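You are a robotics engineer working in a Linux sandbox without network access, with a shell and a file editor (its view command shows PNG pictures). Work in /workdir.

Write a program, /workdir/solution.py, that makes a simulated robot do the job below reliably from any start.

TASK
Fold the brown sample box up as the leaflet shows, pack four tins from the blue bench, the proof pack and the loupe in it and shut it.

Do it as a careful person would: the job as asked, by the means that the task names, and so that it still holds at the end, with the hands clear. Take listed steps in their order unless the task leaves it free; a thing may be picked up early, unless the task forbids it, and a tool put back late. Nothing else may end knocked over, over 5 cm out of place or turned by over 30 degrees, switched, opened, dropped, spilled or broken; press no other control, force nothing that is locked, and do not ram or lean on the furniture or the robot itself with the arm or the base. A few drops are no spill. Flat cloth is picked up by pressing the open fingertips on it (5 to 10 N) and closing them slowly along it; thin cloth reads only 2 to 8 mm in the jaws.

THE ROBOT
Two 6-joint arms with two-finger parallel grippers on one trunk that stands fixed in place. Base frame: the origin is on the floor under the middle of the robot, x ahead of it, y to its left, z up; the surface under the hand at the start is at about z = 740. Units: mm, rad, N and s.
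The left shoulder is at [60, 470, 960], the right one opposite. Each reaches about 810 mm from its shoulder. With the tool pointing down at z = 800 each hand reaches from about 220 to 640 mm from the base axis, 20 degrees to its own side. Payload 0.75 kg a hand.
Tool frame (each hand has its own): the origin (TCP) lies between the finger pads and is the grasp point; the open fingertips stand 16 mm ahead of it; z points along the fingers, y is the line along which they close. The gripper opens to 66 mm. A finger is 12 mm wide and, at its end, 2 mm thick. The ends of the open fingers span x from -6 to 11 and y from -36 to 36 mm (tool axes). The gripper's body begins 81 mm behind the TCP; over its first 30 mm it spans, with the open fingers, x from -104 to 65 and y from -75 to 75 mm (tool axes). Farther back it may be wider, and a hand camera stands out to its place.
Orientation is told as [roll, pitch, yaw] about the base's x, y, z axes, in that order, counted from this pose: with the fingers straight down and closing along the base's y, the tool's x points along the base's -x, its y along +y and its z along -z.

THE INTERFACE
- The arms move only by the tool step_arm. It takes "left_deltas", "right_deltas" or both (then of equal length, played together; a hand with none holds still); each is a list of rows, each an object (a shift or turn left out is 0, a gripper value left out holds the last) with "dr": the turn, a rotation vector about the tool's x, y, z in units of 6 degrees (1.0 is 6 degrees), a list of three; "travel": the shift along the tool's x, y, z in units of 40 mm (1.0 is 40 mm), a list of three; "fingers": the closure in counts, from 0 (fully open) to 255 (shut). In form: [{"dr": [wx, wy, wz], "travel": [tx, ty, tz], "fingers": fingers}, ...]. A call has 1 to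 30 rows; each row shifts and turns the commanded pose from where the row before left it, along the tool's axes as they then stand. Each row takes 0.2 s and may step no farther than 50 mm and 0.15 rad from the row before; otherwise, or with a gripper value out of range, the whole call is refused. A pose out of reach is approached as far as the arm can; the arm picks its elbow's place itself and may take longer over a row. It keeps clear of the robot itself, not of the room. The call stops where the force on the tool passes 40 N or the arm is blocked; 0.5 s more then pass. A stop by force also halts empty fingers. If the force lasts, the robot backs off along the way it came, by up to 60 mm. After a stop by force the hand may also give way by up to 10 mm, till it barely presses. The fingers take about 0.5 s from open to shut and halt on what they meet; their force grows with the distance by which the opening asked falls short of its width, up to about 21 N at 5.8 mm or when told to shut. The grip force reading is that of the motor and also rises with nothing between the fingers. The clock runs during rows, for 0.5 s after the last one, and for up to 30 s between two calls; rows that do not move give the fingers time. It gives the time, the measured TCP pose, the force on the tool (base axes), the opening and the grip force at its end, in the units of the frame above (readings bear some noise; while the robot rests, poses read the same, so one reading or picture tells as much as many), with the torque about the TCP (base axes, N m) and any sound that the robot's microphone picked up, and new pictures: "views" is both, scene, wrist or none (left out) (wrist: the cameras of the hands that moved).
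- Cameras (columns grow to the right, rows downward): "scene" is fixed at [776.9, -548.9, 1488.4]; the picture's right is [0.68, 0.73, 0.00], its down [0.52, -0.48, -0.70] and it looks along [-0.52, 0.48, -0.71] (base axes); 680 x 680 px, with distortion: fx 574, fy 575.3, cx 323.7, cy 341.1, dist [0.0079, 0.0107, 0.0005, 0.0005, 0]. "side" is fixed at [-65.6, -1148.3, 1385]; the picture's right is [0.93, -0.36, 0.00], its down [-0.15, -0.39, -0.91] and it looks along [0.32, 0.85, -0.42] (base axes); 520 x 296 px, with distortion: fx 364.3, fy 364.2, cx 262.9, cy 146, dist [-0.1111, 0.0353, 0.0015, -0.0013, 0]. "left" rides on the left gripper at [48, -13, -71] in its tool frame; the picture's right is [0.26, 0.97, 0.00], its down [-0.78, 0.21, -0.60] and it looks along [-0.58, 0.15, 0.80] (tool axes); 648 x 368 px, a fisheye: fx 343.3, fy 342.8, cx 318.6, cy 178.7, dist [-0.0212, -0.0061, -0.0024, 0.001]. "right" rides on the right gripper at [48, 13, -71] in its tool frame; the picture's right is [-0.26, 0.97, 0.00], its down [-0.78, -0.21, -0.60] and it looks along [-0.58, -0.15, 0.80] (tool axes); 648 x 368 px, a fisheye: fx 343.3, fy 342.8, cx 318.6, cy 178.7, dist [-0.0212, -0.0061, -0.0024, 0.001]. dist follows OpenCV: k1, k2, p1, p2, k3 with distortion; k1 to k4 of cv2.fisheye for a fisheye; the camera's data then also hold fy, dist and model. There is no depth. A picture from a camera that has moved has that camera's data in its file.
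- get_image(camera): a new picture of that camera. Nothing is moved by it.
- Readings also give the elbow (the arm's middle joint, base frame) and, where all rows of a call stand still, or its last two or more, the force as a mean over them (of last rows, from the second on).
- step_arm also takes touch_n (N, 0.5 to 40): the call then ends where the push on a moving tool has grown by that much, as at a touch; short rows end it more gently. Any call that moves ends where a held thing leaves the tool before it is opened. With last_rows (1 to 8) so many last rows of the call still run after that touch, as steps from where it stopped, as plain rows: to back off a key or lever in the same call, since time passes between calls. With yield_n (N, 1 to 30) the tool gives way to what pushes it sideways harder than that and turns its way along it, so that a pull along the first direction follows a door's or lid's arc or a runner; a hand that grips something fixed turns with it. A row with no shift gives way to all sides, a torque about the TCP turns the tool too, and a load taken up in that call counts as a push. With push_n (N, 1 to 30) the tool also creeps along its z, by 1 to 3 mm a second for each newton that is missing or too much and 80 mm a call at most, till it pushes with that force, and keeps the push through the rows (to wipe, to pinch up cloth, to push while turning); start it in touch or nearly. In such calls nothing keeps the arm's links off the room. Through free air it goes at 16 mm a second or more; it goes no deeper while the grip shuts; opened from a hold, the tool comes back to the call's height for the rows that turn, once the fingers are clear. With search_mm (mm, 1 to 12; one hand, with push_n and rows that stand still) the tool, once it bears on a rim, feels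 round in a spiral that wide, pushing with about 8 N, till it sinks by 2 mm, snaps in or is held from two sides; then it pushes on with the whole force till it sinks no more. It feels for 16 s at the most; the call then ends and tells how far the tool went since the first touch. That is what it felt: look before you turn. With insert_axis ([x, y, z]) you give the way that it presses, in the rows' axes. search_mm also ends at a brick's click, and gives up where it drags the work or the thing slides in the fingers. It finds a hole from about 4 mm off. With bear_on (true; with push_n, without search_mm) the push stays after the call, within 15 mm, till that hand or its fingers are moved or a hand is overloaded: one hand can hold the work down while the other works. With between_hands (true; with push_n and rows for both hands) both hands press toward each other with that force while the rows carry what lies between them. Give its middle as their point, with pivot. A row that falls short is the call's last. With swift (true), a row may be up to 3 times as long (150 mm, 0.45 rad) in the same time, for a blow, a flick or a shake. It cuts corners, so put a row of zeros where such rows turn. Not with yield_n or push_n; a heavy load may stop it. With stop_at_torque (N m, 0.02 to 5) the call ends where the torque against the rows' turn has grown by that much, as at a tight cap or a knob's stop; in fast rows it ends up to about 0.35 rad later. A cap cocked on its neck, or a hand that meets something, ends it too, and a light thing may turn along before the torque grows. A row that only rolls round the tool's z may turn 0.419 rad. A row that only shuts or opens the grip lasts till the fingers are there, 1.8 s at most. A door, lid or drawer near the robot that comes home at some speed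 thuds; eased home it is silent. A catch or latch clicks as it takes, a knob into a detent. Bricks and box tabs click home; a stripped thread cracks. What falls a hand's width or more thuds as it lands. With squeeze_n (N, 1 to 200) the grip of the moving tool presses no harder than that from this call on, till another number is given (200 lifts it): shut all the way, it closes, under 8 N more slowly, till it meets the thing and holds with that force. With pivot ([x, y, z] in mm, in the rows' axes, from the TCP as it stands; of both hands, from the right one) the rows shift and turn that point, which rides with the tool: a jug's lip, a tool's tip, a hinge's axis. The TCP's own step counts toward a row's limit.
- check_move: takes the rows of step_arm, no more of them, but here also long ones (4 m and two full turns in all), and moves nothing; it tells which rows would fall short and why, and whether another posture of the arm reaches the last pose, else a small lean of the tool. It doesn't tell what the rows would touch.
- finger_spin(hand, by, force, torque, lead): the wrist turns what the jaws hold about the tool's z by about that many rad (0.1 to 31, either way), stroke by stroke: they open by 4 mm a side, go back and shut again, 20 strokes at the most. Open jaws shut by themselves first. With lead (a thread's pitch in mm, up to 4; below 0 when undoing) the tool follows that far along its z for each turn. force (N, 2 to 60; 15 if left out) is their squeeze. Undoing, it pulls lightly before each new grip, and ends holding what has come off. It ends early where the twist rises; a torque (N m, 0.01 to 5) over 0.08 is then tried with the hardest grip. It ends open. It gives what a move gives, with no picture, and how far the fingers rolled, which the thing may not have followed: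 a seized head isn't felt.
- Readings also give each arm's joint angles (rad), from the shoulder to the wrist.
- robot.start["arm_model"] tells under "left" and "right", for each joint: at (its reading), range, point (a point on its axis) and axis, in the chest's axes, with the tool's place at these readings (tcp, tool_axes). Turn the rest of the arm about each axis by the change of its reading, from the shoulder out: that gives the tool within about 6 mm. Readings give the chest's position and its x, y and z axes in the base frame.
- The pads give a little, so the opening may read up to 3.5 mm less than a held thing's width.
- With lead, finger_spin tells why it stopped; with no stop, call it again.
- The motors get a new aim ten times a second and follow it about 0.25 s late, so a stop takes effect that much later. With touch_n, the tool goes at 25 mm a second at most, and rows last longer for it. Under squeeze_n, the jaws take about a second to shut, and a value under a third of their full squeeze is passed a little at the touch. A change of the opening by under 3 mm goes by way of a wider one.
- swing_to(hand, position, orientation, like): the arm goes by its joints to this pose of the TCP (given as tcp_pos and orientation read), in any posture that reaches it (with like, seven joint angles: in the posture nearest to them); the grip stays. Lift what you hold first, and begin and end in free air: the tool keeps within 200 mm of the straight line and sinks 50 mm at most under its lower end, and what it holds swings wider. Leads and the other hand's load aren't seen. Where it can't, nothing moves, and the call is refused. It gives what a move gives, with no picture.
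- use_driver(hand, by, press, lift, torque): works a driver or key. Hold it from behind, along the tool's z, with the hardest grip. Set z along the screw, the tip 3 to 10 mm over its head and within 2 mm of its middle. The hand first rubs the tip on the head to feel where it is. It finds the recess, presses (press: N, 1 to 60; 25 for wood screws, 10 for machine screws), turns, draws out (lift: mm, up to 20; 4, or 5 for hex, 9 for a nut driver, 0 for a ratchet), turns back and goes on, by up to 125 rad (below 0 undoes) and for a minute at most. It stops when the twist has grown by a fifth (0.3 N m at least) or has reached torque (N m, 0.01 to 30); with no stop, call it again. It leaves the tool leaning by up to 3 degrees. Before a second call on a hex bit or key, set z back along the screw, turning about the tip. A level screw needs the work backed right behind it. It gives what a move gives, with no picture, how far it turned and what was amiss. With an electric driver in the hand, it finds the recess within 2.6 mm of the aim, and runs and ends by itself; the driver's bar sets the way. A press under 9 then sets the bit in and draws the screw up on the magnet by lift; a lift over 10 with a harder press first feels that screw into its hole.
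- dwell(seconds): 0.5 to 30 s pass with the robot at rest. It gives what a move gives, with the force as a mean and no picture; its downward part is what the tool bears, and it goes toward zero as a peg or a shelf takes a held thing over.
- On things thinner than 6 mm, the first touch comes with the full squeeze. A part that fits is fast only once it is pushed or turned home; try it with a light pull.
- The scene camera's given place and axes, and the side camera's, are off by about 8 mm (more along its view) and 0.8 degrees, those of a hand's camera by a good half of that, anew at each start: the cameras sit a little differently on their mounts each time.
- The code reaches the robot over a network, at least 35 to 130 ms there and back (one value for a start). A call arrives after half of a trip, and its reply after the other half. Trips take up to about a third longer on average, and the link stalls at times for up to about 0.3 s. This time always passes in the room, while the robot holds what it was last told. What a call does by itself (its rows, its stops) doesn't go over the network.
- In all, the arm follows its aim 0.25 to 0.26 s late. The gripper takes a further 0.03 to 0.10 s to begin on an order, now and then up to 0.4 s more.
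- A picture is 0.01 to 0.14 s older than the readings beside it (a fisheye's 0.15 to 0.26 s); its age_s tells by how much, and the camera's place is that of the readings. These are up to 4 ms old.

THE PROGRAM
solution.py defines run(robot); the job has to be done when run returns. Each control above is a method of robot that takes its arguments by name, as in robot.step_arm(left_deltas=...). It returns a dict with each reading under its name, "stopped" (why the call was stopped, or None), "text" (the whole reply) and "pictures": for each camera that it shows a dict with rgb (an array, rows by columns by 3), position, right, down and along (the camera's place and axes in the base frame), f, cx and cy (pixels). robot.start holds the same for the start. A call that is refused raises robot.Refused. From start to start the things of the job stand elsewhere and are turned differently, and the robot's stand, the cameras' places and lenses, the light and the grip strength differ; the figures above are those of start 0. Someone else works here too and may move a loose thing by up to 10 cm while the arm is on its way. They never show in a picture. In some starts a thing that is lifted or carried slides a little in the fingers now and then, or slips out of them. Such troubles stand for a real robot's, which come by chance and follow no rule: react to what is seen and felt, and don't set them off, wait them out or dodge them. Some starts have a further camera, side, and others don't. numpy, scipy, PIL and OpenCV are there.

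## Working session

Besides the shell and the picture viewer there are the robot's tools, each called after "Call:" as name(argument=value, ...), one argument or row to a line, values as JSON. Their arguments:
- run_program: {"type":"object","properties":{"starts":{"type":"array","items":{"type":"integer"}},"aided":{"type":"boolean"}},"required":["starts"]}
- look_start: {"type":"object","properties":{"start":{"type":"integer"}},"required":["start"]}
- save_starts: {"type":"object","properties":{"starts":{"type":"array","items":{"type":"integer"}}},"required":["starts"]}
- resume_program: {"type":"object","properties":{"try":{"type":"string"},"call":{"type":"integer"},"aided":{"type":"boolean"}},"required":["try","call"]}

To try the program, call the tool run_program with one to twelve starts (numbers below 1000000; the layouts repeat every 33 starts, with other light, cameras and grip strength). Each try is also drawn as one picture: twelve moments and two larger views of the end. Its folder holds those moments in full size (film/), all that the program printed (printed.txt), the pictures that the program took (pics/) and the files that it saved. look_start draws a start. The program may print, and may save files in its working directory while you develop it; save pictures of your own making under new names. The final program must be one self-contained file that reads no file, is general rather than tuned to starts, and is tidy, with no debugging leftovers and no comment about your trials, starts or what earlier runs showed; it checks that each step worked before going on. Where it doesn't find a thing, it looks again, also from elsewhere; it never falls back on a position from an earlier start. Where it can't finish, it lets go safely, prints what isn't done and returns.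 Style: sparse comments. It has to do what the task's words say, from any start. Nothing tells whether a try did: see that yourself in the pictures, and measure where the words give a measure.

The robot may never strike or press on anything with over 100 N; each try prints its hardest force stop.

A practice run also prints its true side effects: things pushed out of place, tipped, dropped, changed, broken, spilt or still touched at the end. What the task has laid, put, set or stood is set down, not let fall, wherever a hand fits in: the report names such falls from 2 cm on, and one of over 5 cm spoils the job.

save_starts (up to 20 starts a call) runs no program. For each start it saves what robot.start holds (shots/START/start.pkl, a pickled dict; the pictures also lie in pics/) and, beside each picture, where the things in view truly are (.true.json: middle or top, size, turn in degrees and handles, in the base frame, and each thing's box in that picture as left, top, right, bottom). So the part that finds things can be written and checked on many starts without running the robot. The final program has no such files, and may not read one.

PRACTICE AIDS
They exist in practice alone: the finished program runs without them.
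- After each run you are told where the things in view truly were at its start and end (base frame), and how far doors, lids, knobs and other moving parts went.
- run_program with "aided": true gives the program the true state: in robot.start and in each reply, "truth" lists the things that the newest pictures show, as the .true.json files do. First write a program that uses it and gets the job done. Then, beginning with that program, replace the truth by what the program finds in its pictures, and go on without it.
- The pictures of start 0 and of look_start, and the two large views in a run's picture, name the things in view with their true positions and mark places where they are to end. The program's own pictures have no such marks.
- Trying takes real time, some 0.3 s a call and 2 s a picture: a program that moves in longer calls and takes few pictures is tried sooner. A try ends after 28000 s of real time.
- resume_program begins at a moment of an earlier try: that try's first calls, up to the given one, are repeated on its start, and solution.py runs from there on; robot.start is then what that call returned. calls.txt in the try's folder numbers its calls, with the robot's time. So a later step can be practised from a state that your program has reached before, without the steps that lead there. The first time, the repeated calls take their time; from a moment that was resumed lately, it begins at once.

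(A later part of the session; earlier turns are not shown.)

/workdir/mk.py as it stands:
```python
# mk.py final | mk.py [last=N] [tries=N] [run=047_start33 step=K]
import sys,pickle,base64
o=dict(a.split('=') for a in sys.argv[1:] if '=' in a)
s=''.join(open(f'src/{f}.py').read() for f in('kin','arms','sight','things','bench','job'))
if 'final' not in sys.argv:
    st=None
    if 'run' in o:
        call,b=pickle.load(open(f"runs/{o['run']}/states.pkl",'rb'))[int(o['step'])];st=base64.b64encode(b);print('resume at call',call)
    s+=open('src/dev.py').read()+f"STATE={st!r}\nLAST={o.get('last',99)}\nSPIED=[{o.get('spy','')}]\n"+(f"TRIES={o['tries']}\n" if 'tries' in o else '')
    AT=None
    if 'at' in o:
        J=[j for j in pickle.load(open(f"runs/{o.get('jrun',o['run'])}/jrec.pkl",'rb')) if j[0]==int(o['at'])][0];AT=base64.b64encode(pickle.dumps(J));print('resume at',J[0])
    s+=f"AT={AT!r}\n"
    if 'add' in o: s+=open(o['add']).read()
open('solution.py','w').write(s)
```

Call:
resume_program(
  try="066_start127",
  call=80,
  aided=true,
)

```text
start 127: the program ran to its end; ended at 178 s after 3 calls; force stops 0; side effects: ink box is still touched; picture: runs/068_start127/film.png
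truly, at the start (base frame, mm): brown sample box middle [497.0, 35.0, 741.0], turned -13.0 degrees; tin middle [355.0, 345.0, 749.0], turned 75.0 degrees; brown sample box inside top [498.0, 36.0, 743.0], turned -13.0 degrees; tin middle [358.0, -219.0, 749.0], turned -2.0 degrees; tin middle [582.0, -286.0, 749.0], turned 20.0 degrees; tin middle [507.0, 405.0, 749.0], turned -74.0 degrees; proof pack middle [508.0, -221.0, 749.0], turned -85.0 degrees; loupe middle [357.0, 448.0, 749.0], turned 31.0 degrees; brown sample box left front ear middle [357.0, -42.0, 741.0], turned to -0.0 degrees (shut 90.0, open 0.0); brown sample box inner wall middle [461.0, -117.0, 741.0], turned to 0.0 degrees (shut 90.0, open 0.0); brown sample box wall top middle [467.0, -92.0, 741.0], turned to -0.0 degrees (shut 90.0, open 0.0); brown sample box front wall middle [473.0, -67.0, 741.0], turned to -0.0 degrees (shut 90.0, open 0.0); brown sample box left back ear middle [406.0, 163.0, 741.0], turned to 0.0 degrees (shut 90.0, open 0.0); brown sample box left side middle [382.0, 62.0, 741.0], turned to 0.0 degrees (shut 90.0, open 0.0); brown sample box left lid wing middle [439.0, 260.0, 741.0], turned to 0.0 degrees (shut 90.0, open 0.0); brown sample box back wall middle [522.0, 136.0, 741.0], turned to -0.0 degrees (shut 90.0, open 0.0)
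truly, at the end (base frame, mm): brown sample box middle [429.0, 9.0, 741.0], turned -1.0 degrees; tin middle [328.0, 380.0, 749.0], turned 74.0 degrees; brown sample box inside top [429.0, 11.0, 743.0], turned -1.0 degrees; tin middle [355.0, -254.0, 749.0], turned -2.0 degrees; tin middle [582.0, -286.0, 749.0], turned 20.0 degrees; tin middle [507.0, 405.0, 749.0], turned -74.0 degrees; proof pack middle [508.0, -221.0, 749.0], turned -85.0 degrees; loupe middle [357.0, 448.0, 749.0], turned 31.0 degrees; brown sample box right front ear middle [546.0, -100.0, 742.0], turned to 0.1 degrees (shut 90.0, open 0.0); brown sample box back wall middle [431.0, 113.0, 741.0], turned to 0.1 degrees (shut 90.0, open 0.0); brown sample box right side middle [548.0, 7.0, 742.0], turned to 0.1 degrees (shut 90.0, open 0.0); brown sample box left side middle [310.0, 11.0, 742.0], turned to 0.2 degrees (shut 90.0, open 0.0); brown sample box front wall middle [427.0, -95.0, 742.0], turned to 0.4 degrees (shut 90.0, open 0.0); brown sample box right back ear middle [550.0, 110.0, 742.0], turned to 0.1 degrees (shut 90.0, open 0.0); brown sample box left back ear middle [312.0, 115.0, 742.0], turned to 0.2 degrees (shut 90.0, open 0.0); brown sample box wall top middle [427.0, -121.0, 742.0], turned to 0.0 degrees (shut 90.0, open 0.0)
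truly, parts that move: brown sample box left front ear turns from 90 (shut) to 0 (open) degrees: -0 at the start, -0 to -0 on the way, -0 at the end; brown sample box inner wall turns from 90 (shut) to 0 (open) degrees: 0 at the start, 0 to 0 on the way, -0 at the end; brown sample box wall top turns from 90 (shut) to 0 (open) degrees: -0 at the start, -0 to -0 on the way, 0 at the end; brown sample box front wall turns from 90 (shut) to 0 (open) degrees: -0 at the start, -0 to 0.4 on the way, 0.4 at the end; brown sample box left back ear turns from 90 (shut) to 0 (open) degrees: 0 at the start, 0 to 0.2 on the way, 0.2 at the end; brown sample box left side turns from 90 (shut) to 0 (open) degrees: 0 at the start, 0 to 0.2 on the way, 0.2 at the end; brown sample box left lid wing turns from 90 (shut) to 0 (open) degrees: 0 at the start, 0 to 0 on the way, 0 at the end; brown sample box back wall turns from 90 (shut) to 0 (open) degrees: -0 at the start, -0 to 0.1 on the way, 0.1 at the end
Could not raise the near side: end
FAILED 2 raise the near side
```

```bash
cd /workdir && cut -c1-200 runs/068*/log.txt; python3 mk.py run=066_start126 step=9 last=10 spy=9
```

```text
STEP 2 raise the near side call 80
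KEY open
81 171s raise_side:4>release_ear:4 L(-60,-26,7) e(4.5,0.5,-0.1) F(-2,2,25) w65.6 R(81,-104,4) e(-0.5,-0.2,0.3) F(-15,-8,5) w44.3 | box 429 9 741 y-1 t0 
82 175s raise_side:4>release_ear:6 R(81,-104,16) e(-0.8,-0.1,1.1) F(17,10,-6) w44.3 | box 429 9 741 y-1 t0 
83 178s raise_side:4>release_ear:9 R(81,-104,64) e(0.5,1.2,1.4) F(6,3,-5) w44.3 | box 429 9 741 y-1 t0 
  TROUBLE end
resume at call 259
```

Call:
resume_program(
  try="066_start126",
  call=259,
  aided=true,
)

```text
start 126: the program ran to its end; ended at 616 s after 28 calls; force stops 0; side effects: ink box is still touched; picture: runs/069_start126/film.png
truly, at the start (base frame, mm): brown sample box middle [423.0, 84.0, 741.0], turned 0.0 degrees; tin middle [604.0, -103.0, 749.0], turned 104.0 degrees; brown sample box inside top [423.0, 85.0, 743.0], turned 0.0 degrees; tin middle [374.0, -194.0, 749.0], turned 58.0 degrees; tin middle [420.0, 426.0, 749.0], turned 139.0 degrees; tin middle [580.0, 398.0, 749.0], turned -49.0 degrees; proof pack middle [489.0, -158.0, 749.0], turned 63.0 degrees; loupe middle [578.0, 505.0, 749.0], turned 180.0 degrees; brown sample box lid middle [425.0, 287.0, 741.0], turned to 0.0 degrees (shut 90.0, open 0.0); brown sample box left lid wing middle [315.0, 290.0, 741.0], turned to 0.0 degrees (shut 90.0, open 0.0); brown sample box lid flap middle [425.0, 381.0, 741.0], turned to 0.0 degrees (shut 90.0, open 0.0); brown sample box back wall middle [424.0, 188.0, 741.0], turned to -0.0 degrees (shut 90.0, open 0.0); brown sample box left back ear middle [305.0, 188.0, 741.0], turned to 0.0 degrees (shut 90.0, open 0.0); brown sample box right lid wing middle [534.0, 289.0, 741.0], turned to 0.0 degrees (shut 90.0, open 0.0); brown sample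 box right back ear middle [543.0, 186.0, 741.0], turned to 0.0 degrees (shut 90.0, open 0.0); brown sample box left side middle [304.0, 84.0, 741.0], turned to 0.0 degrees (shut 90.0, open 0.0)
truly, at the end (base frame, mm): brown sample box middle [366.0, -5.0, 741.0], turned -2.0 degrees; tin middle [365.0, -264.0, 749.0], turned 58.0 degrees; brown sample box inside top [366.0, -3.0, 743.0], turned -2.0 degrees; tin middle [415.0, 435.0, 749.0], turned 138.0 degrees; tin middle [580.0, 398.0, 749.0], turned -49.0 degrees; proof pack middle [505.0, -232.0, 749.0], turned 63.0 degrees; loupe middle [578.0, 505.0, 749.0], turned 180.0 degrees; tin middle [604.0, -103.0, 749.0], turned 104.0 degrees; brown sample box back wall middle [369.0, 100.0, 742.0], turned to 0.3 degrees (shut 90.0, open 0.0); brown sample box right back ear middle [440.0, 72.0, 764.0], turned to 86.9 degrees (shut 90.0, open 0.0); brown sample box left back ear middle [297.0, 78.0, 764.0], turned to 86.2 degrees (shut 90.0, open 0.0); brown sample box right side middle [462.0, -8.0, 764.0], turned to 89.5 degrees (shut 90.0, open 0.0); brown sample box left side middle [269.0, -1.0, 764.0], turned to 89.9 degrees (shut 90.0, open 0.0); brown sample box lid middle [373.0, 199.0, 742.0], turned to -0.3 degrees (shut 90.0, open 0.0); brown sample box inner wall middle [363.0, -79.0, 764.0], turned to 88.4 degrees (shut 90.0, open 0.0); brown sample box wall top middle [363.0, -83.0, 786.0], turned to 90.7 degrees (shut 90.0, open 0.0)
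truly, parts that move: brown sample box lid turns from 90 (shut) to 0 (open) degrees: 0 at the start, -0.3 to 0.1 on the way, -0.3 at the end; brown sample box left lid wing turns from 90 (shut) to 0 (open) degrees: 0 at the start, 0 to 1.4 on the way, 1.1 at the end; brown sample box lid flap turns from 90 (shut) to 0 (open) degrees: 0 at the start, 0 to 0 on the way, 0 at the end; brown sample box back wall turns from 90 (shut) to 0 (open) degrees: -0 at the start, -1 to 12.8 on the way, 0.3 at the end; brown sample box left back ear turns from 90 (shut) to 0 (open) degrees: 0 at the start, -28.3 to 154 on the way, 86.2 at the end; brown sample box right lid wing turns from 90 (shut) to 0 (open) degrees: 0 at the start, 0 to 1.4 on the way, 1.2 at the end; brown sample box right back ear turns from 90 (shut) to 0 (open) degrees: 0 at the start, -9.8 to 152.7 on the way, 86.9 at the end; brown sample box left side turns from 90 (shut) to 0 (open) degrees: 0 at the start, 0 to 146.7 on the way, 89.9 at the end
END OK 616 s
```

```bash
cd /workdir && cut -c1-220 runs/069*/log.txt; python3 mk.py run=066_start107 step=9 last=10 spy=9
```

```text
STEP 9 roll the inner wall over call 259
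260 566s lock_front:4>roll_inner_wall:9 R(-0,-170,102) e(-0.5,-1.4,-1.8) F(-6,-5,2) w65.8 | box 367 0 741 y-1 t0 fbe=87 front=36 fs=66 nbe=86 ns=68 top=46
261 568s roll_inner_wall:10>jaws:7 R(-0,-170,57) e(-1.4,-1.9,-1.1) F(1,0,3) w65.8 | box 367 0 741 y-1 t0 fbe=87 ffe=58 front=36 nbe=86 nfe=60 top=46
262 572s roll_inner_wall:11>jaws:7 R(-0,-89,51) e(1.0,-1.3,1.8) F(-6,-9,7) w65.5 | box 367 0 741 y-1 t0 fbe=87 ffe=102 front=83 inner=6 nbe=86 nfe=98 top=66
263 574s roll_inner_wall:13>jaws:7 R(-0,-86,44) e(1.0,-1.7,-0.8) F(-4,-6,8) w65.8 | box 367 0 741 y-1 t0 fbe=87 ffe=95 front=82 inner=9 nbe=86 nfe=89 top=81
264 580s roll_inner_wall:18>jaws:7 R(-0,-68,9) e(-5.2,-0.2,-6.1) F(-6,-7,8) w27.3 | box 367 0 741 y-1 t0 fbe=87 ffe=90 front=88 inner=59 nbe=86 nfe=90 top=97
265 581s roll_inner_wall:20>jaws:7 L(-2,64,7) e(4.9,0.4,-0.5) F(-4,2,14) w37.7 R(-0,-77,9) e(-5.4,2.6,-3.5) F(9,14,-7) w12.8 | box 367 0 742 y-1 t1 fbe=87 ffe=90 front=89 inner=104 nbe=86 nfe=90 top=70
266 582s lock_front:4>roll_inner_wall:21 R(-0,-77,9) e(-4.9,0.6,-3.7) F(0,4,-7) w8.4 | box 367 0 742 y-1 t0 fbe=87 ffe=90 front=90 inner=109 nbe=86 nfe=90 top=71
267 584s lock_front:4>roll_inner_wall:25 R(-0,-77,9) e(-5.4,0.7,-3.5) F(-4,-5,-0) w16.5 | box 367 0 741 y-1 t0 fbe=87 ffe=90 front=90 inner=108 nbe=86 nfe=90 top=70
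268 584s lock_front:4>roll_inner_wall:26 R(-0,-77,9) e(-2.9,-1.3,-2.8) F(8,10,-6) w16.5 | box 367 0 741 y-1 t0 fbe=87 ffe=90 front=90 inner=108 nbe=86 nfe=90 top=70
269 586s lock_front:7>drag_tabs:5 R(-0,-78,20) e(-0.7,-1.3,-2.2) F(1,0,4) w16.5 | box 367 0 741 y-1 t0 fbe=87 ffe=90 front=90 inner=108 nbe=86 nfe=90 top=70
270 587s lock_front:7>drag_tabs:6 R(-0,-78,20) e(-1.1,-1.5,-2.5) F(-6,-6,5) w8.1 | box 367 -2 741 y-1 t0 fbe=87 ffe=90 front=90 inner=109 nbe=86 nfe=90 top=71
271 588s lock_front:7>drag_tabs:8 | box 367 -2 741 y-1 t0 fbe=87 ffe=90 front=90 inner=109 nbe=86 nfe=90 top=71
272 592s lock_front:7>drag_tabs:9 R(-0,-78,20) e(-5.1,-3.1,-17.2) F(0,2,16) w8.7 HEARD click, click | box 366 -4 741 y-2 t0 fbe=87 ffe=90 front=90 inner=99 nbe=86 nfe=90 top=81
273 594s lock_front:7>drag_tabs:10 R(-0,-78,20) e(-6.7,-3.5,-16.9) F(3,7,-7) w8.7 | box 366 -5 742 y-2 t0 fbe=87 ffe=90 front=90 inner=99 nbe=86 nfe=90 top=81
274 596s lock_front:7>drag_tabs:11 R(-0,-78,20) e(-6.4,-3.6,-16.7) F(2,3,0) w14.8 | box 366 -5 741 y-2 t0 fbe=87 ffe=90 front=89 inner=98 nbe=86 nfe=90 top=81
275 597s lock_front:7>drag_tabs:12 R(-0,-78,20) e(-7.1,-3.5,-16.7) F(-4,-5,1) w37.7 | box 366 -5 741 y-2 t0 fbe=87 ffe=90 front=89 inner=98 nbe=86 nfe=90 top=81
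276 599s lock_front:7>drag_tabs:13 R(-0,-78,85) e(-0.9,-1.7,-2.2) F(0,1,-7) w37.7 | box 366 -5 741 y-2 t0 fbe=87 ffe=90 front=89 inner=98 nbe=86 nfe=90 top=81
277 602s lock_front:10>seat_tabs:3 R(-0,-77,74) e(0.7,-0.5,-1.3) F(0,0,3) w0.0 | box 366 -5 741 y-2 t0 fbe=87 ffe=90 front=89 inner=98 nbe=86 nfe=90 top=81
278 603s lock_front:10>seat_tabs:4 R(0,-77,56) e(-0.1,-1.5,-2.4) F(2,1,4) w0.0 | box 366 -5 741 y-2 t0 fbe=87 ffe=90 front=89 inner=98 nbe=86 nfe=90 top=81
279 604s lock_front:10>seat_tabs:5 | box 366 -5 741 y-2 t0 fbe=87 ffe=90 front=89 inner=98 nbe=86 nfe=90 top=81
280 604s lock_front:10>seat_tabs:5 | box 366 -5 741 y-2 t0 fbe=87 ffe=90 front=89 inner=98 nbe=86 nfe=90 top=81
281 605s lock_front:10>seat_tabs:6 R(0,-77,49) e(-0.1,0.2,1.8) F(2,2,5) w0.0 | box 366 -5 741 y-2 t0 fbe=87 ffe=90 front=89 inner=98 nbe=86 nfe=90 top=81
282 607s lock_front:10>seat_tabs:8 R(0,-77,49) e(-0.4,-0.7,-0.5) F(2,2,12) w0.0 | box 366 -5 741 y-2 t0 fbe=87 ffe=90 front=90 inner=98 nbe=86 nfe=90 top=81
283 608s lock_front:10>seat_tabs:8 R(0,-77,49) e(-0.5,-0.4,-1.1) F(1,0,16) w0.0 | box 366 -5 741 y-2 t0 fbe=87 ffe=90 front=89 inner=93 nbe=86 nfe=90 top=86
284 610s lock_front:10>seat_tabs:8 R(0,-77,49) e(-0.3,-0.5,-1.6) F(0,-1,25) w0.0 | box 366 -5 741 y-2 t0 fbe=87 ffe=90 front=89 inner=88 nbe=86 nfe=90 top=91
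285 612s lock_front:10>seat_tabs:10 R(0,-77,49) e(-0.7,-0.4,-1.5) F(-2,-4,3) w0.0 | box 365 -5 741 y-2 t0 fbe=87 ffe=90 front=89 inner=88 nbe=86 nfe=90 top=91
286 613s lock_front:10>seat_tabs:11 R(0,-77,94) e(-0.5,1.2,1.3) F(0,1,-6) w0.0 | box 365 -5 741 y-2 t0 fbe=87 ffe=90 front=89 inner=88 nbe=86 nfe=90 top=91
287 616s locate:2>look:2 R(-2,-294,219) e(0.7,-0.9,-2.5) F(9,4,-1) w65.8 | box 366 -5 741 y-2 t0 fbe=87 fs=90 inner=88 nbe=86 ns=90 top=91
  LOC (366.2,0.3,-1.4) fbe=87 ffe=90 front=95 fs=91 inner=90 nbe=87 nfe=90 ns=90 top=90 mis 0.020 [159, 210]
  TRU box 366 -5 741 y-2 t0 fbe=87 fs=90 inner=88 nbe=86 ns=90 top=91
resume at call 310
```

Call:
resume_program(
  try="066_start107",
  call=310,
  aided=true,
)

```text
start 107: the program ran to its end; ended at 980 s after 147 calls; force stops 0; side effects: ink box is still touched; ink box front is still touched; ink box inner is still touched; picture: runs/070_start107/film.png
truly, at the start (base frame, mm): brown sample box middle [436.0, 38.0, 741.0], turned -1.0 degrees; tin middle [524.0, -239.0, 749.0], turned -79.0 degrees; brown sample box inside top [436.0, 40.0, 743.0], turned -1.0 degrees; tin middle [450.0, -228.0, 749.0], turned -77.0 degrees; tin middle [379.0, 418.0, 749.0], turned -120.0 degrees; tin middle [461.0, 431.0, 749.0], turned -23.0 degrees; proof pack middle [374.0, -276.0, 749.0], turned 5.0 degrees; loupe middle [685.0, 339.0, 749.0], turned 85.0 degrees; brown sample box lid flap middle [441.0, 336.0, 741.0], turned to 0.0 degrees (shut 90.0, open 0.0); brown sample box lid middle [439.0, 241.0, 741.0], turned to 0.0 degrees (shut 90.0, open 0.0); brown sample box left lid wing middle [330.0, 246.0, 741.0], turned to 0.0 degrees (shut 90.0, open 0.0); brown sample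 box right lid wing middle [548.0, 242.0, 741.0], turned to 0.0 degrees (shut 90.0, open 0.0); brown sample box back wall middle [437.0, 142.0, 741.0], turned to -0.0 degrees (shut 90.0, open 0.0); brown sample box left back ear middle [319.0, 144.0, 741.0], turned to 0.0 degrees (shut 90.0, open 0.0); brown sample box left front ear middle [315.0, -67.0, 741.0], turned to -0.0 degrees (shut 90.0, open 0.0); brown sample box right back ear middle [556.0, 139.0, 741.0], turned to 0.0 degrees (shut 90.0, open 0.0)
truly, at the end (base frame, mm): brown sample box middle [364.0, -5.0, 742.0], turned -3.0 degrees; tin middle [524.0, -239.0, 749.0], turned -79.0 degrees; brown sample box inside top [365.0, -3.0, 744.0], turned -3.0 degrees; tin middle [450.0, -228.0, 749.0], turned -77.0 degrees; tin middle [379.0, 418.0, 749.0], turned -120.0 degrees; tin middle [461.0, 431.0, 749.0], turned -23.0 degrees; proof pack middle [374.0, -276.0, 749.0], turned 5.0 degrees; loupe middle [685.0, 339.0, 749.0], turned 85.0 degrees; brown sample box front wall middle [360.0, -91.0, 765.0], turned to 77.8 degrees (shut 90.0, open 0.0); brown sample box inner wall middle [361.0, -74.0, 785.0], turned to 100.7 degrees (shut 90.0, open 0.0); brown sample box back wall middle [369.0, 99.0, 741.0], turned to 0.7 degrees (shut 90.0, open 0.0); brown sample box wall top middle [360.0, -95.0, 791.0], turned to 25.2 degrees (shut 90.0, open 0.0); brown sample box right front ear middle [429.0, -87.0, 766.0], turned to 88.6 degrees (shut 90.0, open 0.0); brown sample box right back ear middle [440.0, 71.0, 764.0], turned to 88.7 degrees (shut 90.0, open 0.0); brown sample box left front ear middle [292.0, -80.0, 766.0], turned to 88.7 degrees (shut 90.0, open 0.0); brown sample box left back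 ear middle [297.0, 79.0, 764.0], turned to 85.6 degrees (shut 90.0, open 0.0)
truly, parts that move: brown sample box lid flap turns from 90 (shut) to 0 (open) degrees: 0 at the start, 0 to 0 on the way, 0 at the end; brown sample box lid turns from 90 (shut) to 0 (open) degrees: 0 at the start, -0.3 to 0.2 on the way, -0.2 at the end; brown sample box left lid wing turns from 90 (shut) to 0 (open) degrees: 0 at the start, 0 to 1.4 on the way, 0.8 at the end; brown sample box right lid wing turns from 90 (shut) to 0 (open) degrees: 0 at the start, 0 to 1.5 on the way, 0.9 at the end; brown sample box back wall turns from 90 (shut) to 0 (open) degrees: -0 at the start, -0.9 to 13.4 on the way, 0.7 at the end; brown sample box left back ear turns from 90 (shut) to 0 (open) degrees: 0 at the start, -30.2 to 155.2 on the way, 85.6 at the end; brown sample box left front ear turns from 90 (shut) to 0 (open) degrees: -0 at the start, -30.3 to 107 on the way, 88.7 at the end; brown sample box right back ear turns from 90 (shut) to 0 (open) degrees: 0 at the start, -13.8 to 153 on the way, 88.7 at the end
Could not roll the inner wall over: it does not close on the ears
Could not roll the inner wall over: it does not close on the ears
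Could not roll the inner wall over: it does not close on the ears
Could not roll the inner wall over: it does not close on the ears
Could not roll the inner wall over: it does not close on the ears
FAILED 9 roll the inner wall over
```

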